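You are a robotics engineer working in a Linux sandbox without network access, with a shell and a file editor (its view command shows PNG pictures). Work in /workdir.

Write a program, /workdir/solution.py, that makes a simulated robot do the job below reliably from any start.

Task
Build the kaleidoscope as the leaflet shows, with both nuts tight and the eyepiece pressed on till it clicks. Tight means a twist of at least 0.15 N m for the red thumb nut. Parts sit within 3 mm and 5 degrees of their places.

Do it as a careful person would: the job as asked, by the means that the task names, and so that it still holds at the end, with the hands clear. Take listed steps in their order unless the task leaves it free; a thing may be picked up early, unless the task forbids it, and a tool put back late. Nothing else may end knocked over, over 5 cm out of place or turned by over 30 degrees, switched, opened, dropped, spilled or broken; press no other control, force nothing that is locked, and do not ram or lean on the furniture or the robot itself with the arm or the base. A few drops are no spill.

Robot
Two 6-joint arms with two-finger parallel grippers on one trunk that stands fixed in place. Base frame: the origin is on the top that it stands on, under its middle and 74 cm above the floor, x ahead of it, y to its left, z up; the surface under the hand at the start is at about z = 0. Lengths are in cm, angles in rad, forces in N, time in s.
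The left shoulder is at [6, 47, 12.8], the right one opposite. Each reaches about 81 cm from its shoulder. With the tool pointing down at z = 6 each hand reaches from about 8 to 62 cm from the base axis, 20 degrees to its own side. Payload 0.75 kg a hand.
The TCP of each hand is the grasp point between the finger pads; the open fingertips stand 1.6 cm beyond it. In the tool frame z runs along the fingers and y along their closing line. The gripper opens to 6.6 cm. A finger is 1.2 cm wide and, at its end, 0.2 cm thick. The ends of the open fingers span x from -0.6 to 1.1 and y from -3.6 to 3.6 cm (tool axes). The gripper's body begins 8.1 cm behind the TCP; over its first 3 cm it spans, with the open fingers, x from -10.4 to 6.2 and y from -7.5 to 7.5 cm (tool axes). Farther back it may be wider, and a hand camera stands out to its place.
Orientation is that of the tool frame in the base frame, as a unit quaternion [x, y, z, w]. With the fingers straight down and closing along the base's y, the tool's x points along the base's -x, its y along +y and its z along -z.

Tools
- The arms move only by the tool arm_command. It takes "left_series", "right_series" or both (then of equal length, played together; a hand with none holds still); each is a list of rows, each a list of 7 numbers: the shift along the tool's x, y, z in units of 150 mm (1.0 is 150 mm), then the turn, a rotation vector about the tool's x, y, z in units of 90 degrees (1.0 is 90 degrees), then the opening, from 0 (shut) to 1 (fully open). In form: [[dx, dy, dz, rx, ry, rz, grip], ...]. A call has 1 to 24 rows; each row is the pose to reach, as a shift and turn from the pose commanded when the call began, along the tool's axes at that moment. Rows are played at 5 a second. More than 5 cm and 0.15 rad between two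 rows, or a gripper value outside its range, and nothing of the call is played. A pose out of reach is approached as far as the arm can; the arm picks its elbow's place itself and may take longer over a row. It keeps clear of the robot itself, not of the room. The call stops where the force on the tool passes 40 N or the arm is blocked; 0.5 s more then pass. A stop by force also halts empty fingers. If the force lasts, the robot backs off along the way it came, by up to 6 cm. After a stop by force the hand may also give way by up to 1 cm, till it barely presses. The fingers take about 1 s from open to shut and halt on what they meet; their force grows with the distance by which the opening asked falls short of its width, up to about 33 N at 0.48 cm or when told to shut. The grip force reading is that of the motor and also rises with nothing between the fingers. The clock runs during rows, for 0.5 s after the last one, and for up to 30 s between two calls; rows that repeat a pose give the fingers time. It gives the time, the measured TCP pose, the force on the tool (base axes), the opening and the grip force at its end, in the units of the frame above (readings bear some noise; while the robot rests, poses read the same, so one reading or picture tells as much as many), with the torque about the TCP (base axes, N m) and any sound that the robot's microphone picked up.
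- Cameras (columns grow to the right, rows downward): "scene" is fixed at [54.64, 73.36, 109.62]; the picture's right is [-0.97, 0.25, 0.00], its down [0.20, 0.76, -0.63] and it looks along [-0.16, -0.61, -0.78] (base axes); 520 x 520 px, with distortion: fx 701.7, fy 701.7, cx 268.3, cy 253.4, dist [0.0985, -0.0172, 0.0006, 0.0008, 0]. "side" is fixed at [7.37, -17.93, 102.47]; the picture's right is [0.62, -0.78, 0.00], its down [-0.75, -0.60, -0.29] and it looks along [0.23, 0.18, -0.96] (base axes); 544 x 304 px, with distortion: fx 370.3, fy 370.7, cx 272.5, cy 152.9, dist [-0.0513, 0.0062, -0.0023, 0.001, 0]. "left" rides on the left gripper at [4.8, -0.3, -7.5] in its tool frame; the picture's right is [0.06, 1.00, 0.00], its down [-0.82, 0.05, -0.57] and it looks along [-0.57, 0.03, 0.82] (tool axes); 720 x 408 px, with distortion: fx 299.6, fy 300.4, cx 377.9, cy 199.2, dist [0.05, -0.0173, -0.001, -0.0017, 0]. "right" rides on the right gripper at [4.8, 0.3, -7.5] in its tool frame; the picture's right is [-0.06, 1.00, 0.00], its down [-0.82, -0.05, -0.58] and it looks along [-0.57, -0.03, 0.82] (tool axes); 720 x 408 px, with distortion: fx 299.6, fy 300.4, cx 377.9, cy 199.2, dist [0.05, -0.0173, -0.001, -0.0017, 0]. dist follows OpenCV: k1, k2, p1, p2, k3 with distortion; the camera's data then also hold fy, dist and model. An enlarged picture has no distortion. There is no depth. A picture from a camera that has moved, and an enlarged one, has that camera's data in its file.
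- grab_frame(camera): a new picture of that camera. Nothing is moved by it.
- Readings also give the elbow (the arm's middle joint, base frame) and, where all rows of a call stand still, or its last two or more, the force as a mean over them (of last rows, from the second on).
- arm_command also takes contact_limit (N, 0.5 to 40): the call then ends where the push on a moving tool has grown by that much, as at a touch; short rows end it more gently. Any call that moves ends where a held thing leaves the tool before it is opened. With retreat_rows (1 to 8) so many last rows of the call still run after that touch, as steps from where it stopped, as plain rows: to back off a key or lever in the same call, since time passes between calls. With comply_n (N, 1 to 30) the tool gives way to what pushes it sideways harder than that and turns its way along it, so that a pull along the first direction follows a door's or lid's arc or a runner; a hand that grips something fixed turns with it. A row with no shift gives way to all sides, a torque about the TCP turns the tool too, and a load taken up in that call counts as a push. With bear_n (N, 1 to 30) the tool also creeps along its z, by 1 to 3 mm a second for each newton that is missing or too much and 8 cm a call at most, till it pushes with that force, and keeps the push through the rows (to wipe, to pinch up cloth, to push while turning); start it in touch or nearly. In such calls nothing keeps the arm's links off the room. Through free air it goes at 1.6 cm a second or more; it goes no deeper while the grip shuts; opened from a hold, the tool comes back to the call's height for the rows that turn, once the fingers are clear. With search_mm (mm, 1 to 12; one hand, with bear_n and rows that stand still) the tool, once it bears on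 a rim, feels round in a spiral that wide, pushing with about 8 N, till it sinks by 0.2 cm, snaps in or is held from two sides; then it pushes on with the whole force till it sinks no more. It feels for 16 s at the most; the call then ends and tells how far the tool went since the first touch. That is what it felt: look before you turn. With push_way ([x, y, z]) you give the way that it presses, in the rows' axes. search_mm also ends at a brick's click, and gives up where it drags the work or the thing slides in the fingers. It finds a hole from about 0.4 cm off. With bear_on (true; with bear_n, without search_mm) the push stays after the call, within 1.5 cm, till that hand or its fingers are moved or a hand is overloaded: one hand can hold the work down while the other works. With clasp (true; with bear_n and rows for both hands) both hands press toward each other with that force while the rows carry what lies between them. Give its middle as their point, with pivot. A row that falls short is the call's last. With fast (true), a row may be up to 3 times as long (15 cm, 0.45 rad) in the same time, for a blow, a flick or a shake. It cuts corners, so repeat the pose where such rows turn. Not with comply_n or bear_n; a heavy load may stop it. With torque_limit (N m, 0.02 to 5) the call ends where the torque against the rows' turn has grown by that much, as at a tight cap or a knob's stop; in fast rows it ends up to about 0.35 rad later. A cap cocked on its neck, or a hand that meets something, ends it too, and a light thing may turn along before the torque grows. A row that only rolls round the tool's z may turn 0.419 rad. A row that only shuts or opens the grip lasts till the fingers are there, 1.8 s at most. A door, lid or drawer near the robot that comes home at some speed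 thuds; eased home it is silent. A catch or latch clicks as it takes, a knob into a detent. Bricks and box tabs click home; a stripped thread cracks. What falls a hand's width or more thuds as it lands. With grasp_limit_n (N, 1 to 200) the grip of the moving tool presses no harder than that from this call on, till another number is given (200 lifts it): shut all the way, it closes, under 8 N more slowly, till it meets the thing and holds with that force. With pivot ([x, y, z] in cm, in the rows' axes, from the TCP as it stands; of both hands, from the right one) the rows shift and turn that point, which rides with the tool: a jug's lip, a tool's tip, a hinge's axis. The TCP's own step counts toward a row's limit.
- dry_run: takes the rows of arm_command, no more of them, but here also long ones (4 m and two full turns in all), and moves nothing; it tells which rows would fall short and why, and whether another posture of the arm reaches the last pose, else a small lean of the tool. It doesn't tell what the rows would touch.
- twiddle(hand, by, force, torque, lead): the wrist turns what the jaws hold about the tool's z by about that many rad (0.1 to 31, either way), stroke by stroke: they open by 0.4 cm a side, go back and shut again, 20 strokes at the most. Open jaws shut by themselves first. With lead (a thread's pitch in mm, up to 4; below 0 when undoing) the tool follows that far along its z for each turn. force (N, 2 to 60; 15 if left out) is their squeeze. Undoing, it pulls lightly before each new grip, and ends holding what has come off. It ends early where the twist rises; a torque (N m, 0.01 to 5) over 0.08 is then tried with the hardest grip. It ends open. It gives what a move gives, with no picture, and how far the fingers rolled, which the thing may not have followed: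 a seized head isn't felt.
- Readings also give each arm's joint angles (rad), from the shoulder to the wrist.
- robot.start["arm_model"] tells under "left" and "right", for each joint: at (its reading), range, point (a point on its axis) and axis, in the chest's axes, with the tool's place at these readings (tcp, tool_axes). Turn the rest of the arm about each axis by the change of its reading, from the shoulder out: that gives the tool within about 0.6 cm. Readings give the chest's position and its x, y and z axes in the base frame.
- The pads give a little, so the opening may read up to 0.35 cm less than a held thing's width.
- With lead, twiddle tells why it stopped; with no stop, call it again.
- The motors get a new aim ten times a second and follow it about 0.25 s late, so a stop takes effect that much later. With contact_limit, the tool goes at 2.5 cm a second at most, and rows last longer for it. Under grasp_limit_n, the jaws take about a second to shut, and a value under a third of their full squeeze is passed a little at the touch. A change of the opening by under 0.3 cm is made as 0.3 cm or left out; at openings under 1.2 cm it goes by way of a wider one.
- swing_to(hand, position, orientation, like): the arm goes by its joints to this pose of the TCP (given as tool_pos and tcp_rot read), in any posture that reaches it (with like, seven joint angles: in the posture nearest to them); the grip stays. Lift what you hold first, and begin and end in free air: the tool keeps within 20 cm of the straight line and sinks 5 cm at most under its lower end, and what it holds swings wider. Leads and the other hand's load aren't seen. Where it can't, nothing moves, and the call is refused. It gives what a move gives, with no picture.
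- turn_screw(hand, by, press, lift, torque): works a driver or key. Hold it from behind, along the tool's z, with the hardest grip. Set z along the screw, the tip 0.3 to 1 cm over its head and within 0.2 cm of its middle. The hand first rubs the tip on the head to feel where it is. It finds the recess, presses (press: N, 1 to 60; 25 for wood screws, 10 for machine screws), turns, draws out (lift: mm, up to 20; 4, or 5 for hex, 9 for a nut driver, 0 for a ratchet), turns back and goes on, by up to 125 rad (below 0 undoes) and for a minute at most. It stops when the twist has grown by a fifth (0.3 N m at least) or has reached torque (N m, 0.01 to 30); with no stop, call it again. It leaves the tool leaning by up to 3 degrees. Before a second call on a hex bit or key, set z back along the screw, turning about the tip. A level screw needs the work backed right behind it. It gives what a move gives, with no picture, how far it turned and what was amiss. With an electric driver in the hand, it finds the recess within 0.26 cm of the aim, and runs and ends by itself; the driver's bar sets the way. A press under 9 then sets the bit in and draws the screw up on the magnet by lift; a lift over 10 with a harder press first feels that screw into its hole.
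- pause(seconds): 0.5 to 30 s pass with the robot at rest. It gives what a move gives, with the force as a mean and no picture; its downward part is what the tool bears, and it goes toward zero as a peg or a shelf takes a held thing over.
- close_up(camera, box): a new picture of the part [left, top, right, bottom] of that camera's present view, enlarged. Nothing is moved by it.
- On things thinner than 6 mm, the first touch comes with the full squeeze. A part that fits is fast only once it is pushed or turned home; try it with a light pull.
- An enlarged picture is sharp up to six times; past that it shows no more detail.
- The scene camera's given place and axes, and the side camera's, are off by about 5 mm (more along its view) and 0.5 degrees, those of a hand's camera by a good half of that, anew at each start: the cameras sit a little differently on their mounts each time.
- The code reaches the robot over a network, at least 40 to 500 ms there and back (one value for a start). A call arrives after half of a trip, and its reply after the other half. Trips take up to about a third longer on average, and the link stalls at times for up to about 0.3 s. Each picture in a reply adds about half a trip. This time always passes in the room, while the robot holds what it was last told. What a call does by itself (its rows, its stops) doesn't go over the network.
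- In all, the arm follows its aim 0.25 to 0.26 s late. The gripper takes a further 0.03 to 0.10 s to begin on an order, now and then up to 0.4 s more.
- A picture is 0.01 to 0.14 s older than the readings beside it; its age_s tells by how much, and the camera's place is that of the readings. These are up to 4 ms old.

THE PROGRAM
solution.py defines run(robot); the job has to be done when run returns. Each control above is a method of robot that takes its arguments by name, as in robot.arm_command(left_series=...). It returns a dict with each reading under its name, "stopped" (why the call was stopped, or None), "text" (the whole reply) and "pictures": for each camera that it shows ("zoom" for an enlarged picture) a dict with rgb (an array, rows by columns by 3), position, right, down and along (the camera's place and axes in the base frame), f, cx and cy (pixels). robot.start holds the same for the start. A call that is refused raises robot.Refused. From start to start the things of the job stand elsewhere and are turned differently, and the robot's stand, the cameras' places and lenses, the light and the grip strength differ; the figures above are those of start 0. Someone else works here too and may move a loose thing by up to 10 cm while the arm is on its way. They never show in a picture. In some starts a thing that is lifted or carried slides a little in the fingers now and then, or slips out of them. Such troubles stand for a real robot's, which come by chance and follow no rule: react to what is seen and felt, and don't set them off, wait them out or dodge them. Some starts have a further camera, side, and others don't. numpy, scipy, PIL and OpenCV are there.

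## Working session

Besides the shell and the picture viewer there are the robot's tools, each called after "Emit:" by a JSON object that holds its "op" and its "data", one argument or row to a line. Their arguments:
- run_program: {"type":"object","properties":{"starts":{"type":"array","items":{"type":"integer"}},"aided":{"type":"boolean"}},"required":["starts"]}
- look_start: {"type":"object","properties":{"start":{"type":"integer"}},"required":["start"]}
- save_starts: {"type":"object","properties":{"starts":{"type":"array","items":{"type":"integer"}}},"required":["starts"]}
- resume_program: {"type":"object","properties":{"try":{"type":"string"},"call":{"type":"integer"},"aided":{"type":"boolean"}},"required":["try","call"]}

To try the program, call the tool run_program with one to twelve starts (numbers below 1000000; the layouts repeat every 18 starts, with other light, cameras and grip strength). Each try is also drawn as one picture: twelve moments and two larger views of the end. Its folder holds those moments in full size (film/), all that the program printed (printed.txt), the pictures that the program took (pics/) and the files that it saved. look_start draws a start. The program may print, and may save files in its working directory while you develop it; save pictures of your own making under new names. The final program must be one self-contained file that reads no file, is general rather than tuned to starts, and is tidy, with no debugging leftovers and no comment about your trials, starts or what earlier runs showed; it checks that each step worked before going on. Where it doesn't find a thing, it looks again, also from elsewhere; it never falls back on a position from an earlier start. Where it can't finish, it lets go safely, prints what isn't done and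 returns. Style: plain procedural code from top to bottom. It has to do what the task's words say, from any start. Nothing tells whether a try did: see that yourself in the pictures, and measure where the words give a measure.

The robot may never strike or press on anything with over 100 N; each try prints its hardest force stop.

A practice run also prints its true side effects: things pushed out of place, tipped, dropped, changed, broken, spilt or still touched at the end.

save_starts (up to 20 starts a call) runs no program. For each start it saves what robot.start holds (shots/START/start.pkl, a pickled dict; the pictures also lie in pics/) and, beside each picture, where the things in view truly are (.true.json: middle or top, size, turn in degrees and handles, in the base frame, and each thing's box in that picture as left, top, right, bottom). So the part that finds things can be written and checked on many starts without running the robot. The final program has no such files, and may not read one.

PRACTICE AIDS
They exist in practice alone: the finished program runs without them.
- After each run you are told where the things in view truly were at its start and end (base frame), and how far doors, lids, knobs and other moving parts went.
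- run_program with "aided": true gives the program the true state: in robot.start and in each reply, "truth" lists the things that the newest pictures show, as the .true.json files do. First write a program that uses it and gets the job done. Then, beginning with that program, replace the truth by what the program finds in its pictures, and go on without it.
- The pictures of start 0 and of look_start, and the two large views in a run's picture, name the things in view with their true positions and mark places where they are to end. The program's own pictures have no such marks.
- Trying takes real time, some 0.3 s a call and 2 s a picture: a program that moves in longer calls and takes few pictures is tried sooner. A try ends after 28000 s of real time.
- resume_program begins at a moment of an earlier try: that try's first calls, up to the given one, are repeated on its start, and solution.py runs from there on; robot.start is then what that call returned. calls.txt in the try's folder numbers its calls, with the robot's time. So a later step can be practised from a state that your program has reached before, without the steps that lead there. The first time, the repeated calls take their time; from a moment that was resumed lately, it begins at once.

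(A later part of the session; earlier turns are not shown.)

```bash
cd /workdir; cat src/00_head.py src/10_geometry.py src/20_solids.py src/25_shapes.py
```

```text
"""Builds the kaleidoscope in the order of its leaflet.

Every part has a small solid model whose edges are fitted to the pictures. The hand that works and
the hand that watches are fitted together with the parts, so each move is a measured difference.
Lengths are in cm, angles in rad, poses are 4 x 4 matrices in the base frame.
"""
from functools import lru_cache
from itertools import product
from types import SimpleNamespace

import cv2
import numpy as np
from scipy.spatial import ConvexHull, cKDTree
from scipy.spatial.transform import Rotation

HANDS = ("left", "right")
UP = np.array([0.0, 0.0, 1.0])
DEG = np.pi / 180


# ---------------------------------------------------------------- geometry

def unit(v):
    v = np.asarray(v, float)
    return v / np.maximum(np.linalg.norm(v, axis=-1, keepdims=True), 1e-12)


def size(v):
    return float(np.linalg.norm(v))


def turn(rotvec):
    return cv2.Rodrigues(np.asarray(rotvec, float))[0]


def turn_of(R):
    return Rotation.from_matrix(R).as_rotvec()


def turn_between(a, b):
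    """The least turn that takes direction a to direction b."""
    axis = np.cross(unit(a), unit(b))
    angle = np.arctan2(size(axis), unit(a) @ unit(b))
    if size(axis) < 1e-9:
        axis = np.cross(a, [0.6, 0.8, 0.0])
    return turn(unit(axis) * angle)


def frame(R=None, p=(0, 0, 0)):
    T = np.eye(4)
    if R is not None:
        T[:3, :3] = R
    T[:3, 3] = p
    return T


def inv(T):
    return frame(T[:3, :3].T, -T[:3, :3].T @ T[:3, 3])


def apply(T, points):
    return np.asarray(points, float) @ T[:3, :3].T + T[:3, 3]


def shifted(T, shift):
    return frame(T[:3, :3], T[:3, 3] + shift)


def small_pose(v):
    return frame(turn(v[:3]), v[3:])


def pose_error(T):
    return np.concatenate([turn_of(T[:3, :3]), T[:3, 3]])


def cross_matrix(v):
    return np.array([[0, -v[2], v[1]], [v[2], 0, -v[0]], [-v[1], v[0], 0]])


def adjoint(T):
    A = np.zeros((6, 6))
    A[:3, :3] = A[3:, 3:] = T[:3, :3]
    A[3:, :3] = cross_matrix(T[:3, 3]) @ T[:3, :3]
    return A


def lean_of(T):
    return float(np.arccos(np.clip(T[2, 2], -1, 1)))


def heading_of(v):
    return float(np.arctan2(v[1], v[0]))


def levelled(T, z):
    return frame(turn(UP * heading_of(T[:3, 0])), [*T[:2, 3], z])


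def tool_turn(heading, tilt=0.0):
    """Fingers down, the hand camera looking along the heading, the fingers leaning that way by tilt."""
    return turn(UP * heading) @ turn([0, -tilt, 0]) @ np.diag([-1.0, 1.0, -1.0])


def blend(A, B, share):
    R = turn(turn_of(B[:3, :3] @ A[:3, :3].T) * share) @ A[:3, :3]
    return frame(R, A[:3, 3] + (B[:3, 3] - A[:3, 3]) * share)


# ---------------------------------------------------------------- solid models

def new_shape():
    """edges: rows of point, tangent, both face normals, spacing, stuff; solids: convex sets of planes."""
    return SimpleNamespace(edges=np.zeros((0, 14)), cones=[], solids=[], cloud=np.zeros((0, 3)))


def add_edges(shape, points, tangent, normal_a, normal_b, spacing, stuff):
    rows = np.zeros((len(points), 14))
    rows[:, 0:3], rows[:, 3:6], rows[:, 6:9], rows[:, 9:12] = points, tangent, normal_a, normal_b
    rows[:, 12], rows[:, 13] = spacing, stuff
    shape.edges = np.vstack([shape.edges, rows])


def add_line(shape, a, b, normal_a, normal_b, stuff):
    a, b = np.asarray(a, float), np.asarray(b, float)
    count = int(min(size(b - a) / 0.07, 110)) + 2
    shares = (np.arange(count)[:, None] + 0.5) / count
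    add_edges(shape, a + (b - a) * shares, unit(b - a), unit(normal_a), unit(normal_b), size(b - a) / count, stuff)


def add_circle(shape, radius, z, normal_a, normal_b, stuff, at=(0, 0)):
    """The face normals are given as (outward, upward)."""
    count = int(min(radius * 80, 200)) + 8
    angle = np.arange(count) * 2 * np.pi / count
    out = np.stack([np.cos(angle), np.sin(angle), 0 * angle], 1)
    a, b = unit(normal_a), unit(normal_b)
    add_edges(shape, out * radius + [*at, z], np.cross(UP, out), out * a[0] + UP * a[1], out * b[0] + UP * b[1],
              2 * np.pi * radius / count, stuff)


def add_solid(shape, corners):
    planes = np.unique(ConvexHull(corners).equations.round(5), axis=0)
    middle = (corners.min(0) + corners.max(0)) / 2
    shape.solids.append(SimpleNamespace(planes=planes, corners=corners, middle=middle,
                                        radius=np.linalg.norm(corners - middle, axis=1).max()))


def box_corners(low, high):
    return np.array([[x, y, z] for x in (low[0], high[0]) for y in (low[1], high[1]) for z in (low[2], high[2])], float)


def ring_points(radius, z, count, at=(0, 0)):
    angle = np.arange(count) * 2 * np.pi / count
    return np.stack([at[0] + radius * np.cos(angle), at[1] + radius * np.sin(angle), z + 0 * angle], 1)


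def add_box(shape, low, high, stuff, floor=True, spacing=0.7):
    bounds = np.array([low, high], float)
    axes = np.eye(3)
    for k in range(3):
        i, j = (k + 1) % 3, (k + 2) % 3
        for side_i in (0, 1):
            for side_j in (0, 1):
                ends = bounds.copy()
                ends[:, i], ends[:, j] = bounds[side_i, i], bounds[side_j, j]
                if stuff is not None and (floor or ends[:, 2].max() > low[2]):
                    add_line(shape, *ends, axes[i] * (2 * side_i - 1), axes[j] * (2 * side_j - 1), stuff)
    add_solid(shape, box_corners(low, high))
    grid = np.stack(np.meshgrid(*[np.linspace(a, b, int((b - a) / spacing) + 2) for a, b in bounds.T]), -1).reshape(-1, 3)
    on_face = (np.abs(grid[:, None] - bounds) < 1e-9).any((1, 2))
    shape.cloud = np.vstack([shape.cloud, grid[on_face]])


def add_lathe(shape, profile, stuff, at=(0, 0), unseen=()):
    """A solid of revolution; the profile (radius, z) runs from below, up the outside and in again."""
    profile = np.array(profile, float)
    steps = np.diff(profile, axis=0)
    normals = unit(np.stack([steps[:, 1], -steps[:, 0]], 1))
    for k in range(1, len(profile) - 1):
        convex = steps[k - 1, 0] * steps[k, 1] - steps[k - 1, 1] * steps[k, 0] > 1e-9
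        if convex and stuff is not None and k not in unseen:
            add_circle(shape, *profile[k], normals[k - 1], normals[k], stuff, at)
    for (r0, z0), (r1, z1) in zip(profile, profile[1:]):
        if z1 > z0:
            add_solid(shape, np.vstack([ring_points(r0, z0, 16, at), ring_points(r1, z1, 16, at)]))
            if stuff is not None and z1 - z0 > 0.15:
                shape.cones.append((*at, r0, z0, r1, z1, stuff))
        for share in np.linspace(0, 1, int(np.hypot(r1 - r0, z1 - z0) / 0.6) + 1, endpoint=False):
            radius = r0 + (r1 - r0) * share
            shape.cloud = np.vstack([shape.cloud, ring_points(radius, z0 + (z1 - z0) * share, int(radius * 12) + 3, at)])


def cone_outlines(shape, eye):
    """Edge rows for the outlines that the round faces have from this eye (in the shape's own frame)."""
    outlines = new_shape()
    for x, y, r0, z0, r1, z1, stuff in shape.cones:
        outward, upward = unit([z1 - z0, r0 - r1])
        across = np.hypot(eye[0] - x, eye[1] - y)
        cosine = (r0 - upward / outward * (eye[2] - z0)) / max(across, 1e-6)
        if abs(cosine) < 0.97:
            for sign in (-1, 1):
                angle = np.arctan2(eye[1] - y, eye[0] - x) + sign * np.arccos(cosine)
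                out = np.array([np.cos(angle), np.sin(angle), 0])
                a, b = out * r0 + [x, y, z0], out * r1 + [x, y, z1]
                normal, to_eye = out * outward + UP * upward, unit(eye - a)
                add_line(outlines, a, b, normal + 0.3 * to_eye, normal - 0.3 * to_eye, stuff)
    return outlines.edges


def hidden(points, eye, bodies):
    """Which points lie behind one of the (shape, pose) bodies."""
    rays = eye - points
    starts = points + unit(rays) * 0.25
    result = np.zeros(len(points), bool)
    for shape, T in bodies:
        back = inv(T)
        start, end = apply(back, starts), apply(back, eye)
        way = end - start
        length = np.maximum((way * way).sum(1), 1e-9)
        for solid in shape.solids:
            share = np.clip(((solid.middle - start) * way).sum(1) / length, 0, 1)
            near = ~result & (((start + way * share[:, None] - solid.middle) ** 2).sum(1) < solid.radius ** 2)
            at_end = solid.planes[:, :3] @ end + solid.planes[:, 3] + 0.015
            if near.any() and at_end.max() > 0:
                at_start = start[near] @ solid.planes[:, :3].T + solid.planes[:, 3] + 0.015
                crossing = at_start / np.where(np.abs(at_start - at_end) < 1e-9, 1e-9, at_start - at_end)
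                enter = np.where(at_start > 0, np.where(at_end > 0, 2.0, crossing), 0.0).max(1)
                leave = np.where((at_start <= 0) & (at_end > 0), crossing, 1.0).min(1)
                result[near] = enter < leave
    return result

DARK, WALNUT, BRASS, RED, BLUE, ORANGE, PAPER, ANY = range(8)
PIXEL_SHIFT = 0.25
TIP, FULL_GAP, BOARD_TOP = 1.55, 6.61, 1.0
PAD = np.array([0.4, 0, 1.1])


@lru_cache
def hand_shape(gap):
    """The gripper in its tool frame, with the finger edges that its own camera sees."""
    shape = new_shape()
    for side in (-1, 1):
        def corner(back, near, outer):
            return [0.91 + 0.195 * back if near else -0.11 - 0.355 * back,
                    side * (gap / 2 + (0.11 + 0.44 * back if outer else 0.097 * back)), TIP - back]
        inner, outer, near, far = [0, -side, -0.1], [0, side, 0.44], [1, 0, 0.2], [-1, 0, 0.36]
        add_line(shape, corner(0, 1, 0), corner(0, 0, 0), inner, UP, DARK)
        add_line(shape, corner(0, 1, 1), corner(3.3, 1, 1), near, outer, DARK)
        add_line(shape, corner(0, 0, 0), corner(4.5, 0, 0), far, inner, DARK)
        add_line(shape, corner(0, 1, 0), corner(3, 1, 0), near, inner, DARK)
        wedge = [corner(back, n, o) for back in (0, 5) for n in (0, 1) for o in (0, 1)]
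        add_solid(shape, np.array(wedge + [corner(7, 0, 0), [-2.6, side * (gap / 2 + 2.35), TIP - 7]]))
        root = [[x, side * (gap / 2 + y), z] for x, z in ((2.0, -3.7), (2.55, -4.9), (2.5, -5.6), (2.25, -8.2), (-2.2, -8.2), (-2.9, -5.6))
                for y in (0.097 * (TIP - z), 2.35)]
        add_solid(shape, np.array(root))
    for low, high in (([-2.3, -7.5, -10.8], [2.3, 7.5, -8.0]), ([-3.2, -3.6, -22], [3.2, 3.6, -10.8]), ([2.3, -1.4, -9.8], [6.2, 1.4, -7.0])):
        add_solid(shape, box_corners(low, high))
    add_solid(shape, np.array([[x, y, z] for y in (-2.4, 2.4) for x, z in ((-9.4, -10), (-10.7, -12.5), (-7.5, -14.5), (-3, -14), (-3, -12))]))
    shape.cloud = np.vstack([((solid.corners + solid.corners[:, None]) / 2)[np.triu_indices(len(solid.corners))] for solid in shape.solids])
    return shape


@lru_cache
def bar_shape(half_width, length):
    shape = new_shape()
    add_box(shape, [-half_width, -half_width, 0], [half_width, half_width, length], None, spacing=2.5)
    return shape


def foot_shape():
    shape = new_shape()
    add_box(shape, [-9.8, -6.5, 0.28], [9.8, 6.5, 2.6], WALNUT)
    add_circle(shape, 1.96, 2.6, [0, 1], [-1, 0], WALNUT, (0.2, 0))
    add_lathe(shape, [(0.29, 2.6), (0.29, 9.24), (0.19, 9.34), (0, 9.34)], BRASS, (-4.02, 0), unseen=(1,))
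    add_lathe(shape, [(1.6, 2.6), (1.6, 3.01), (1.09, 3.31), (1.09, 8.83)], BRASS, (6.8, 0))
    add_box(shape, [2.81, -1.385, 8.83], [8.27, 1.385, 9.2], BRASS)
    add_box(shape, [6.227, -0.573, 9.2], [7.373, 0.573, 10.4], BRASS, floor=False)
    add_lathe(shape, [(0.3, 10.4), (0.3, 11.47), (0.2, 11.57), (0, 11.57)], BRASS, (6.8, 0), unseen=(1,))
    return shape


def lathe_shape(profile, stuff, unseen=()):
    shape = new_shape()
    add_lathe(shape, profile, stuff, unseen=unseen)
    return shape


def wheel_shape(stuff):
    shape = lathe_shape([(0, 0), (5.68, 0), (5.68, 0.38), (5.62, 0.45), (1.0, 0.45)], stuff, unseen=(1, 2))
    add_lathe(shape, [(1.0, 0.45), (1.0, 2.0), (0.4, 2.0), (0.33, 1.9)], BRASS)
    add_circle(shape, 1.0, 0.45, [0, 1], [1, 0], BRASS)
    return shape


def mirror_shape():
    shape = lathe_shape([(0, 0), (1.8, 0), (1.9, 0.1), (1.9, 1.78), (1.8, 1.9), (0, 1.9)], BRASS, unseen=(1,))
    add_circle(shape, 1.65, 1.9, [0, 1], [0, 1], ANY)
    return shape


def arm_shape():
    shape = new_shape()
    add_box(shape, [-5.6, -2.6, 0.03], [5.6, 2.6, 1.39], WALNUT)
    add_circle(shape, 1.85, 1.39, [0, 1], [-1, 0], ANY, (-3.0, 0))
    for quarter in range(4):
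        R = turn_z(quarter * np.pi / 2)
        add_line(shape, R @ [0.64, -0.64, 1.39] + [3.6, 0, 0], R @ [0.64, 0.64, 1.39] + [3.6, 0, 0], UP, -R[:, 0], ANY)
    return shape


def prism_shape():
    shape = lathe_shape([(0, 9.9), (1.43, 9.9), (1.43, 11.25), (0, 11.25)], DARK)
    add_lathe(shape, [(0, 0), (1.43, 0), (1.43, 1.35), (0, 1.35)], DARK)
    corners = ring_points(1.42, 0, 3)
    for a, b, c in zip(corners, np.roll(corners, -1, 0), np.roll(corners, -2, 0)):
        add_line(shape, a + UP * 1.35, a + UP * 9.9, -c, -b, ANY)
        add_line(shape, a + UP * 11.78, b + UP * 11.78, UP, -c, ANY)
    add_solid(shape, np.vstack([corners, corners + UP * 11.78]))
    shape.cloud = np.vstack([shape.cloud] + [ring_points(1.42, z, 6) for z in np.arange(1.8, 12, 0.7)])
    return shape


def board_shape():
    """The board with its two holder rings; x runs away from the robot."""
    shape = new_shape()
    add_box(shape, [-25, -30, 0], [25, 30, BOARD_TOP], ANY, floor=False)
    shape.solids, shape.cloud = [], np.zeros((0, 3))
    for outer, inner, at in ((2.4, 1.59, (0, 8.2)), (2.75, 1.95, (-3.9, -24))):
        add_circle(shape, outer, 3.2, [1, 0], [0, 1], ANY, at)
        rims = [ring_points(radius, z, 20, at) for radius in (outer, inner) for z in (1.2, 2.2, 3.2)]
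        shape.cloud = np.vstack([shape.cloud] + rims)
        for k in range(0, 20, 2):
            add_solid(shape, np.vstack([rim[[k, k - 2]] for rim in rims]))
    return shape


def leaflet_shape():
    """The leaflet that leans on the far half of the board, in the board's frame."""
    shape = new_shape()
    low, high, face = np.array([5.05, 0, 1.1]), np.array([19.1, 0, 27.5]), [-0.88, 0, 0.47]
    across = np.array([0, 21.0, 0])
    for side in (-1, 1):
        add_line(shape, low + side * across, high + side * across, face, [1, side, -0.5], PAPER)
    add_line(shape, low - across, low + across, face, [0.4, 0, -1], PAPER)
    add_line(shape, high - across, high + across, face, [1, 0, 0], PAPER)
    add_solid(shape, np.array([end + side * across for end in (low, high, [24.4, 0, 1.1]) for side in (-1, 1)]))
    shape.cloud = np.array([a + (high - a) * share + side * across for a in (low, np.array([24.4, 0, 1.1]))
                            for share in np.linspace(0, 1, 26) for side in np.linspace(-1, 1, 30 if a is low else 4)])
    return shape


def all_shapes():
    nut = lathe_shape([(0, 0), (0.7, 0), (0.7, 0.55), (1.2, 0.55), (1.2, 1.58), (1.085, 1.8), (0, 1.8)], RED)
    return {
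        "board": board_shape(), "leaflet": leaflet_shape(), "foot": foot_shape(),
        "mirror": mirror_shape(), "arm": arm_shape(), "prism": prism_shape(),
        "blue wheel": wheel_shape(BLUE), "orange wheel": wheel_shape(ORANGE), "axle nut": nut, "post nut": nut,
        "spacer": lathe_shape([(0.33, 0.08), (0.41, 0), (0.9, 0), (0.9, 1.8), (0.41, 1.8), (0.33, 1.72)], DARK),
        "eyepiece": lathe_shape([(0, 0), (2.15, 0), (2.15, 1.6), (1.8, 2.3), (0.45, 2.3), (0.45, 2.0)], DARK),
        "tube": lathe_shape([(0, 0), (1.66, 0), (1.77, 0.1), (1.77, 3.2), (2.19, 3.2), (2.19, 3.8), (1.79, 3.8), (1.79, 10.8),
                             (1.6, 10.8), (1.5, 10.6)], BRASS, unseen=(1,))}


def part(stuff, host, x, z, entry, width, holds, short=0.0, play=(0.4, 0.03)):
    """A part's seat lies at x, z in its host. It meets the host entry above the seat and is let go short of it.

    It is gripped across width, at one height from above and another from below; seated, it may lean and shift by play.
    """
    return SimpleNamespace(stuff=stuff, host=host, seat=frame(None, [x, 0, z]), entry=entry, width=width, holds=holds,
                           short=short, play=play)


PARTS = {
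    "spacer": part(DARK, "foot", -4.02, 2.6, 6.74, 1.8, (1.0, 0.8), short=0.15),
    "mirror": part(BRASS, "foot", 0.2, 1.9, 0.7, 3.8, (1.45, 0.5), short=0.15),
    "blue wheel": part(BLUE, "foot", -4.02, 4.4, 4.94, 2.0, (1.35, 1.35), play=(1.0, 0.03)),
    "orange wheel": part(ORANGE, "foot", -4.02, 6.4, 2.94, 2.0, (1.35, 1.35), play=(1.0, 0.03)),
    "axle nut": part(RED, "foot", -4.02, 8.45, 0.9, 2.4, (1.15, 0.95), short=0.65),
    "arm": part(WALNUT, "foot", 3.2, 9.2, 1.2, 5.2, (0.75, 0.75), play=((0.4, 0.4, 2.0), (0.04, 0.12, 0.03))),
    "post nut": part(RED, "foot", 6.8, 10.62, 0.95, 2.4, (1.15, 0.95), short=0.65),
    "tube": part(BRASS, "arm", -3.0, -1.8, 3.2, 3.56, (5.8, 5.8), play=(0.5, 0.06)),
    "prism": part(DARK, "tube", 0, 0.3, 10.5, 2.86, (10.9, 0.6), short=0.3, play=(0.5, 0.05)),
    "eyepiece": part(DARK, "tube", 0, 10.0, 2.1, 4.3, (1.1, 0.9))}
```

```bash
cd /workdir; cat src/30_vision.py src/40_arm.py src/45_moves.py
```

```text
# ---------------------------------------------------------------- fitting models to pictures

def make_view(picture, holder, mount, blockers):
    """An undistorted picture whose camera sits at mount in the frame of the body named holder."""
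    rgb, f, cx, cy = picture["rgb"], picture["f"], picture["cx"], picture["cy"]
    height, width = rgb.shape[:2]
    if "dist" in picture:
        given = np.array([[f, 0, cx], [0, picture.get("fy", f), cy], [0, 0, 1]])
        plain = np.array([[f, 0, cx], [0, f, cy], [0, 0, 1]])
        maps = cv2.initUndistortRectifyMap(given, np.asarray(picture["dist"], float), None, plain, (width, height), cv2.CV_32FC1)
        rgb = cv2.remap(rgb, *maps, cv2.INTER_CUBIC, borderMode=cv2.BORDER_REPLICATE)
    image = cv2.GaussianBlur(rgb.astype(np.float32), (0, 0), 0.7)
    return SimpleNamespace(image=image, f=f, centre=np.array([cx, cy]) - PIXEL_SHIFT, width=width, height=height,
                           holder=holder, mount=mount, blockers=blockers)


def project(view, in_camera):
    return in_camera[..., :2] / np.maximum(in_camera[..., 2:], 0.1) * view.f + view.centre


def edge_samples(view, name, poses, shapes, pitch):
    """The edge points of a body that this view shows, about pitch pixels apart."""
    camera = poses[view.holder] @ view.mount
    to_camera = inv(camera) @ poses[name]
    eye = inv(to_camera)[:3, 3]
    rows = np.vstack([shapes[name].edges, cone_outlines(shapes[name], eye)])
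    points = apply(to_camera, rows[:, :3])
    pixels = project(view, points)
    along = (project(view, points + rows[:, 3:6] @ to_camera[:3, :3].T * 0.01) - pixels) / 0.01
    stretch = np.linalg.norm(along, axis=1)
    to_eye = unit(eye - rows[:, :3])
    facing_a, facing_b = (rows[:, 6:9] * to_eye).sum(1), (rows[:, 9:12] * to_eye).sum(1)
    keep = (points[:, 2] > 1) & (np.maximum(facing_a, facing_b) > 0)
    keep &= (pixels > 4).all(1) & (pixels < [view.width - 5, view.height - 5]).all(1)
    keep &= np.arange(len(rows)) * 0.6180339887 % 1 < stretch * rows[:, 12] / pitch
    if keep.any():
        bodies = view.blockers + [(shapes[other], poses[other]) for other in poses if other in shapes]
        keep[keep] = ~hidden(apply(poses[name], rows[keep, :3]), camera[:3, 3], bodies)
    rows, points, pixels, along = rows[keep], points[keep], pixels[keep], unit(along[keep])
    normal = np.stack([along[:, 1], -along[:, 0]], 1)
    outward = project(view, points + (rows[:, 6:9] + rows[:, 9:12]) @ to_camera[:3, :3].T * 0.01) - pixels
    normal *= np.where((outward * normal).sum(1) < 0, -1, 1)[:, None]
    return SimpleNamespace(view=view, name=name, points=rows[:, :3], pixels=pixels, normal=normal, scale=view.f / points[:, 2],
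                           outline=np.minimum(facing_a, facing_b)[keep] < 0, stuff=rows[:, 13].astype(int),
                           length=np.maximum(rows[:, 12], pitch / np.maximum(stretch[keep], 1)))


def find_edges(samples, slack):
    """Notes the strongest picture edges across each sample: their offsets in pixels and their merits."""
    reach = int(np.clip(2.5 * slack * np.median(samples.scale), 5, 45))
    steps = np.arange(-reach - 3, reach + 4)
    along = samples.normal[:, ::-1] * [1, -1]
    grid = (samples.pixels[:, None, None] + steps[None, :, None, None] * samples.normal[:, None, None]
            + np.array([-3, -1.5, 0, 1.5, 3])[None, None, :, None] * along[:, None, None]).astype(np.float32)
    colours = cv2.remap(samples.view.image, grid.reshape(len(grid), -1, 2), None, cv2.INTER_LINEAR, borderMode=cv2.BORDER_REPLICATE)
    colours = colours.reshape(len(grid), len(steps), -1, 3).mean(2)
    slope = np.linalg.norm(colours[:, 3:-1] - colours[:, 1:-3], axis=2)
    before, here, after = slope[:, :-2], slope[:, 1:-1], slope[:, 2:]
    inside, outside = colours[:, :-6], colours[:, 6:]
    contrast = here / ((inside + outside).mean(2) / 2 + 40)
    merit = np.where((here >= before) & (here > after), contrast ** 2 / (contrast ** 2 + 0.17 ** 2), 0)
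    merit *= 0.3 + 0.7 * likeness(inside, samples.stuff[:, None])
    offset = steps[3:-3] + 0.5 * (before - after) / np.minimum(before - 2 * here + after, -1e-6)
    best = np.argsort(-merit, axis=1)[:, :6]
    samples.offsets, samples.merits = np.take_along_axis(offset, best, 1), np.take_along_axis(merit, best, 1)


def edge_residuals(samples, poses, slack):
    """How far each sample has to move, its weight, and its slopes by the body's and the holder's pose."""
    view = samples.view
    to_holder = inv(poses[view.holder]) @ poses[samples.name]
    in_holder = apply(to_holder, samples.points)
    points = apply(inv(view.mount), in_holder)
    gaps = samples.offsets - ((project(view, points) - samples.pixels) * samples.normal).sum(1)[:, None]
    spread = np.maximum(slack * samples.scale, 0.8)
    shares = samples.merits * np.exp(-0.5 * (gaps / spread[:, None]) ** 2)
    total = shares.sum(1) + 1e-12
    residual = (shares * gaps).sum(1) / total
    samples.support = total / (total + 0.08)
    noise = 0.6 ** 2 + (0.012 * samples.scale) ** 2 + (shares * (gaps - residual[:, None]) ** 2).sum(1) / total
    weight = samples.support * np.minimum(samples.length / 0.5, 1) / noise
    depth = points[:, 2:]
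    push = np.hstack([samples.normal, -(samples.normal * points[:, :2] / depth).sum(1, keepdims=True)]) * view.f / depth
    push = push @ view.mount[:3, :3].T
    by_holder = -np.hstack([np.cross(in_holder, push), push])
    push = push @ to_holder[:3, :3]
    return residual, weight, np.hstack([np.cross(samples.points, push), push]), by_holder


def tie(name, anchor, relative, degrees, shift, about=np.eye(4)):
    """Expects a body at this pose in the frame of anchor, within spreads that hold in the body's frame about."""
    spreads = np.concatenate([np.broadcast_to(degrees, 3) * DEG, np.broadcast_to(shift, 3)])
    root = adjoint(inv(about)) / spreads[:, None]
    return SimpleNamespace(name=name, anchor=anchor, relative=relative, weight=root.T @ root)


def adjust(poses, shapes, sightings, ties, slack=0.25):
    """Moves the tied bodies till their edges meet those of the (view, name) sightings."""
    poses = dict(poses)
    names = list(dict.fromkeys(t.name for t in ties))
    slots = {name: slice(6 * k, 6 * k + 6) for k, name in enumerate(names)}
    count = 6 * len(names)
    while True:
        groups = [edge_samples(view, name, poses, shapes, 7) for view, name in sightings]
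        groups = [g for g in groups if len(g.points)]
        for group in groups:
            find_edges(group, slack)
        for narrowing in (1, 1, 0.8, 0.65, 0.5):
            normal, right = np.eye(count) * 1e-6, np.zeros(count)
            for group in groups:
                residual, weight, by_body, by_holder = edge_residuals(group, poses, slack * narrowing)
                slopes = np.zeros((len(residual), count))
                for name, slope in ((group.name, by_body), (group.view.holder, by_holder)):
                    if name in slots:
                        slopes[:, slots[name]] += slope
                weight = weight * min(1, (0.1 / slack) ** 2)
                normal += slopes.T @ (slopes * weight[:, None])
                right += slopes.T @ (residual * weight)
            for t in ties:
                anchor = poses[t.anchor]
                slopes = np.zeros((6, count))
                slopes[:, slots[t.name]] = np.eye(6)
                if t.anchor in slots:
                    slopes[:, slots[t.anchor]] = -adjoint(inv(poses[t.name]) @ anchor)
                normal += slopes.T @ t.weight @ slopes
                right -= slopes.T @ t.weight @ pose_error(inv(anchor @ t.relative) @ poses[t.name])
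            step = np.linalg.solve(normal, right)
            for name in names:
                poses[name] = poses[name] @ small_pose(step[slots[name]])
        if slack < 0.04:
            return SimpleNamespace(poses=poses, groups=groups, slots=slots, covariance=np.linalg.inv(normal))
        slack /= 2.2


def match(fit, name):
    """The share of a body's visible edge that the pictures confirm, and the length of that edge."""
    groups = [g for g in fit.groups if g.name == name]
    if not groups:
        return 0.0, 0.0
    length = np.concatenate([g.length * np.where(g.outline, 1, 0.4) for g in groups])
    support = np.concatenate([g.support for g in groups])
    return float(length @ support / length.sum()), float(length.sum())


def best_shift(view, name, poses, shapes, radius):
    """Slides a body's edges over the picture, up to radius (cm); gives the best shift in space and its score."""
    camera = poses[view.holder] @ view.mount
    samples = edge_samples(view, name, poses, shapes, 5)
    if len(samples.points) < 8:
        return np.zeros(3), 0.0
    scale = np.median(samples.scale)
    extent = size(np.ptp(samples.pixels, axis=0))
    step = int(np.clip(max(extent / 90, radius * scale / 45), 1, 6) + 0.5)
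    reach = int(radius * scale / step) + 1
    image = cv2.resize(view.image, None, fx=1 / step, fy=1 / step, interpolation=cv2.INTER_AREA)
    image = cv2.copyMakeBorder(image, *[reach + 3] * 4, cv2.BORDER_REPLICATE)
    pixels = np.round((samples.pixels + 0.5) / step - 0.5).astype(int) + reach + 3
    low, high = pixels.min(0) - reach - 2, pixels.max(0) + reach + 3
    image, pixels = image[low[1]:high[1], low[0]:high[0]], pixels - low
    level = cv2.blur(image.mean(2), (3, 3)) + 40
    slope_x, slope_y = cv2.Sobel(image, -1, 1, 0) / 4, cv2.Sobel(image, -1, 0, 1) / 4
    xx, xy, yy = [(a * b).sum(2) / level ** 2 for a, b in ((slope_x, slope_x), (slope_x, slope_y), (slope_y, slope_y))]
    directions = np.round(np.arctan2(samples.normal[:, 1], samples.normal[:, 0]) * 8 / np.pi).astype(int) % 16
    score, weights, maps = np.zeros((2 * reach + 1,) * 2), np.where(samples.outline, 1, 0.4), {}
    alike = {stuff: 0.3 + 0.7 * likeness(image, stuff) for stuff in set(samples.stuff)}
    for (x, y), direction, stuff, weight in zip(pixels, directions, samples.stuff, weights):
        if (direction, stuff) not in maps:
            c, s = np.cos(direction * np.pi / 8), np.sin(direction * np.pi / 8)
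            across = c * c * xx + 2 * c * s * xy + s * s * yy
            merit = across / (across + 3 * (xx + yy - across) + 0.2 ** 2)
            merit = merit * np.roll(alike[stuff], (round(2 * s), round(2 * c)), (0, 1))
            maps[direction, stuff] = cv2.GaussianBlur(cv2.dilate(merit.astype(np.float32), np.ones((3, 3))), (0, 0), 0.8)
        score += weight * maps[direction, stuff][y - reach:y + reach + 1, x - reach:x + reach + 1]
    rows, columns = np.mgrid[-reach:reach + 1, -reach:reach + 1]
    score *= (1 - 0.12 * (rows ** 2 + columns ** 2) / reach ** 2) / weights.sum()
    best = score.argmax()
    return camera[:3, :2] @ np.array([columns.flat[best], rows.flat[best]]) * step / scale, float(score.flat[best])


# ---------------------------------------------------------------- the arms

SOFTNESS = np.array([0.1, 0.095, 0.118, 1.0, 1.3, 1.3]) * DEG
TRUNK = (bar_shape(4, 60), np.eye(4))


def turn_z(a):
    c, s = np.cos(a), np.sin(a)
    return np.array([[c, -s, 0], [s, c, 0], [0, 0, 1]])


def turn_y(a):
    c, s = np.cos(a), np.sin(a)
    return np.array([[c, 0, s], [0, 1, 0], [-s, 0, c]])


def joints_for(arm, T):
    """Waist, shoulder, elbow, forearm roll, wrist pitch and wrist roll for a tool pose, elbow up."""
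    to_wrist = T[:3, 3] - T[:3, 2] * arm.lengths[2] - arm.shoulder
    upper, fore = arm.lengths[:2]
    bend = np.arccos(np.clip((to_wrist @ to_wrist - upper ** 2 - fore ** 2) / (2 * upper * fore), -1, 1))
    waist = heading_of(to_wrist)
    pitch = np.arctan2(size(to_wrist[:2]), to_wrist[2]) - np.arctan2(fore * np.sin(bend), upper + fore * np.cos(bend))
    W = (turn_z(waist) @ turn_y(pitch + bend)).T @ T[:3, :3]
    return np.array([waist, pitch, bend, np.arctan2(W[1, 2], W[0, 2]), np.arccos(np.clip(W[2, 2], -1, 1)), np.arctan2(W[2, 1], -W[2, 0])])


def links_at(arm, q):
    """The elbow, the wrist, the six joint axes and the tool pose."""
    waist = turn_z(q[0])
    fore = waist @ turn_y(q[1] + q[2])
    rolled = fore @ turn_z(q[3])
    R = rolled @ turn_y(q[4]) @ turn_z(q[5])
    elbow = arm.shoulder + (waist @ turn_y(q[1]))[:, 2] * arm.lengths[0]
    wrist = elbow + fore[:, 2] * arm.lengths[1]
    axes = np.array([UP, waist[:, 1], waist[:, 1], fore[:, 2], rolled[:, 1], R[:, 2]])
    return elbow, wrist, axes, frame(R, wrist + R[:, 2] * arm.lengths[2])


def new_arm(start, hand):
    model = start["arm_model"][hand]
    chest = frame(np.array(start["chest axes"]).T, start["chest position"])
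    points = apply(chest, np.array(model["point"])[[1, 3, 5]].tolist() + [model["tcp"]])
    arm = SimpleNamespace(hand=hand, shoulder=points[0], lengths=np.linalg.norm(np.diff(points, axis=0), axis=1))
    q = joints_for(arm, frame(chest[:3, :3] @ np.array(model["tool_axes"]).T, points[3]))
    moving = [0, 1, 3, 4, 5, 6]
    signs = np.sign((links_at(arm, q)[2] * (np.array(model["axis"])[moving] @ chest[:3, :3].T)).sum(1))
    arm.limits = np.sort(q[:, None] + signs[:, None] * (np.array(model["range"]) - np.array(model["at"])[:, None])[moving], axis=1)
    arm.errors, arm.drift, arm.load, arm.load_pose = np.zeros(18), np.zeros(6), None, None
    arm.command, arm.command_known, arm.opening = read_pose(start, hand), False, FULL_GAP
    arm.read_mount = inv(arm.command) @ camera_pose(start["pictures"][hand])
    return arm


def strain(arm, q):
    """How awkward a posture is: infinite at the ends of the joints, at full stretch and with a straight wrist."""
    room = min((q - arm.limits[:, 0]).min(), (arm.limits[:, 1] - q).min())
    if room < 0.15 or q[2] < 0.33 or q[4] < 0.3 or abs(q[3]) > 2:
        return np.inf
    return 0.3 / q[2] + 0.3 / q[4] + 0.3 * abs(q[3]) + 0.1 * abs(q[5]) + 0.05 / room


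def arm_bodies(arm, q, gap):
    """The hand, the forearm, the upper arm and the stand as (shape, pose) pairs."""
    elbow, wrist, _, T = links_at(arm, q + arm.errors[:6])
    bodies = [(hand_shape(round(gap, 1)), true_pose(arm, q))]
    ground = arm.shoulder * [1, 1, 0]
    for start, end, half_width in ((wrist, elbow, 3.5), (arm.shoulder, elbow, 3), (ground, arm.shoulder, 6.5), (ground, ground + UP, 9.5)):
        bodies.append((bar_shape(half_width, round(size(end - start))), frame(turn_between(UP, end - start), start)))
    return bodies


def joint_slopes(arm, q):
    """How the tool turns and shifts, in its own axes, with each joint."""
    elbow, wrist, axes, T = links_at(arm, q)
    pivots = np.array([arm.shoulder, arm.shoulder, elbow, wrist, wrist, wrist])
    return np.vstack([T[:3, :3].T @ axes.T, T[:3, :3].T @ np.cross(axes, T[:3, 3] - pivots).T])


def joint_loads(arm, q):
    """The torque (N m) that the arm's own weight puts on each joint."""
    elbow, wrist, axes, T = links_at(arm, q)
    pivots = np.array([arm.shoulder, arm.shoulder, elbow, wrist, wrist, wrist])
    weights = 0.01 * np.array([[7.8, 7.2, 7.8]] * 2 + [[0, 7.2, 7.8]] + [[0, 0, 7.8]] * 3)
    middles = np.array([(arm.shoulder + 2 * elbow) / 3, elbow + 0.55 * (wrist - elbow), apply(T, [-1, 0, -11])])
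    levers = weights @ middles - weights.sum(1)[:, None] * pivots
    return axes[:, 1] * levers[:, 0] - axes[:, 0] * levers[:, 1]


def sag_and_play(arm, q):
    """Where each joint rests against its command, and how far friction lets it stay to either side of that."""
    loads = joint_loads(arm, q)
    sag = np.array([0, 0.33, 0, 0, -0.1, 0]) * DEG + SOFTNESS * [0, 1, 1, 1, 1, 0] * loads
    slack = np.array([0.14, 0, 0, 0.12, 0.16, 0.13]) + np.array([0, 0.105, 0.085, 0, 0, 0]) * np.abs(loads)
    return sag, slack * DEG


def joint_errors(arm, q):
    return arm.errors[:6] + np.array([0, 0.01, 0.18, -0.4, -0.3, 0]) * DEG * joint_loads(arm, q)


def true_pose(arm, q):
    """Where the tool truly is at these joint readings. The errors are those of joints, tool and shoulder."""
    T = shifted(links_at(arm, q + joint_errors(arm, q))[3], -arm.shoulder)
    return shifted(small_pose(arm.errors[12:]) @ T @ small_pose(arm.errors[6:12]), arm.shoulder)


def readings_for(arm, T):
    T = inv(small_pose(arm.errors[12:])) @ shifted(T, -arm.shoulder) @ inv(small_pose(arm.errors[6:12]))
    q = joints_for(arm, shifted(T, arm.shoulder))
    return q - joint_errors(arm, q)



# ---------------------------------------------------------------- moving

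def other(hand):
    return HANDS[1 - HANDS.index(hand)]


def read_pose(reply, hand):
    return frame(Rotation.from_quat(reply[hand + "_tcp_rot"]).as_matrix(), reply[hand + "_tool_pos"])


def set_reading(job, hand, T):
    arm = job.arms[hand]
    arm.joints = joints_for(arm, T)
    job.poses[hand] = true_pose(arm, arm.joints)
    if arm.load:
        job.poses[arm.load] = job.poses[hand] @ arm.load_pose


def take_readings(job, reply):
    for hand, arm in job.arms.items():
        set_reading(job, hand, read_pose(reply, hand))
        arm.gap, arm.joint_readings = reply[hand + "_finger_gap"], reply[hand + "_joint angles"]
    return reply


def play(job, hand, steps, **options):
    """Plays steps (turn and shift) from the commanded pose, and keeps track of the pose that is commanded afterwards."""
    arm = job.arms[hand]
    rows = [[*(step[3:] / 15).tolist(), *(step[:3] / (np.pi / 2)).tolist(), arm.opening / FULL_GAP] for step in steps]
    reply = take_readings(job, job.robot.arm_command(**{hand + "_series": rows}, **options))
    arm.command = arm.command @ small_pose(steps[-1])
    if reply["stopped"] or "bear_n" in options:
        measured = "is now the measured one" in reply["text"]
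        arm.command = links_at(arm, arm.joints - (0 if measured else sag_and_play(arm, arm.joints)[0]))[3]
        arm.command_known, arm.drift = False, np.zeros(6)
    return reply


def follow(job, hand, path, push=(0, 0, 0)):
    """Takes the joints along a path of readings. Each command leads its joint by the sag, the play and the push (N)."""
    arm = job.arms[hand]
    commands, before = [arm.command], arm.joints
    for q in path:
        sag, slack = sag_and_play(arm, q)
        yielding = SOFTNESS * (joint_slopes(arm, q)[3:].T @ (links_at(arm, q)[3][:3, :3].T @ push)) / 100
        lead = slack * np.clip((q + yielding - before) / (0.12 * DEG), -1, 1) + yielding - sag - arm.drift
        for aim in ([before, q] if len(commands) == 1 and len(path) > 1 else [q]):
            goal, last = links_at(arm, aim + lead)[3], commands[-1]
            step = pose_error(inv(last) @ goal)
            count = int(max(size(step[3:]) / 4.8, size(step[:3]) / 0.145)) + 1
            commands += [blend(last, goal, (k + 1) / count) for k in range(count)]
        before = q
    commands.append(commands[-1])
    for first in range(1, len(commands), 20):
        reply = play(job, hand, [pose_error(inv(arm.command) @ T) for T in commands[first:first + 20]])
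        if reply["stopped"]:
            break
    return reply


def straight(arm, A, B, stride):
    step = pose_error(inv(A) @ B)
    count = int(max(size(step[3:]) / stride, size(step[:3]) / (0.04 * stride))) + 1
    return [readings_for(arm, blend(A, B, (k + 1) / count)) for k in range(count)]


def joint_line(a, b):
    count = int(np.abs((b - a) * [13, 13, 13, 8, 8, 8]).max()) + 1
    return [a + (b - a) * (k + 1) / count for k in range(count)]


def glide(job, hand, goal, stride=1.5, **options):
    return follow(job, hand, straight(job.arms[hand], job.poses[hand], goal, stride), **options)


def settle(job, hand, goal, within=0.08, point=(0, 0, 0)):
    """Corrects the tool, in free air, till this point of it is where the goal pose wants it."""
    arm = job.arms[hand]
    for _ in range(5):
        miss = apply(job.poses[hand], point) - apply(goal, point)
        if size(miss * [1, 1, 0.5]) < within and size(turn_of(goal[:3, :3].T @ job.poses[hand][:3, :3])) < DEG:
            break
        before = arm.joints
        if size(miss) > 0.9 or glide(job, hand, goal)["stopped"]:
            return False
        sag, slack = sag_and_play(arm, arm.joints)
        rest = joints_for(arm, arm.command) + sag + arm.drift
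        arm.drift = np.clip(arm.drift + 0.35 * (arm.joints - np.clip(before, rest - slack, rest + slack)), -1.5 * DEG, 1.5 * DEG)
    return size(apply(job.poses[hand], point) - apply(goal, point)) < 0.3


def set_opening(job, hand, opening):
    job.arms[hand].opening = float(np.clip(opening, 0, FULL_GAP))
    return play(job, hand, [np.zeros(6)])


def roll(job, hand, angle, stride=0.41, **options):
    """Turns the last joint alone."""
    count = min(int(abs(angle) / stride) + 1, 24)
    return play(job, hand, [np.array([0, 0, angle * (k + 1) / count, 0, 0, 0]) for k in range(count)], **options)


def regain_command(job, hand):
    """After a stop the commanded pose is only guessed; a swing to the present pose makes it known again."""
    arm = job.arms[hand]
    if not arm.command_known:
        command = links_at(arm, arm.joints - sag_and_play(arm, arm.joints)[0])[3]
        try:
            take_readings(job, job.robot.swing_to(hand=hand, position=command[:3, 3].tolist(), like=arm.joint_readings,
                                                  orientation=Rotation.from_matrix(command[:3, :3]).as_quat().tolist()))
            arm.command, arm.command_known, arm.drift = command, True, np.zeros(6)
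        except job.robot.Refused:
            pass
```

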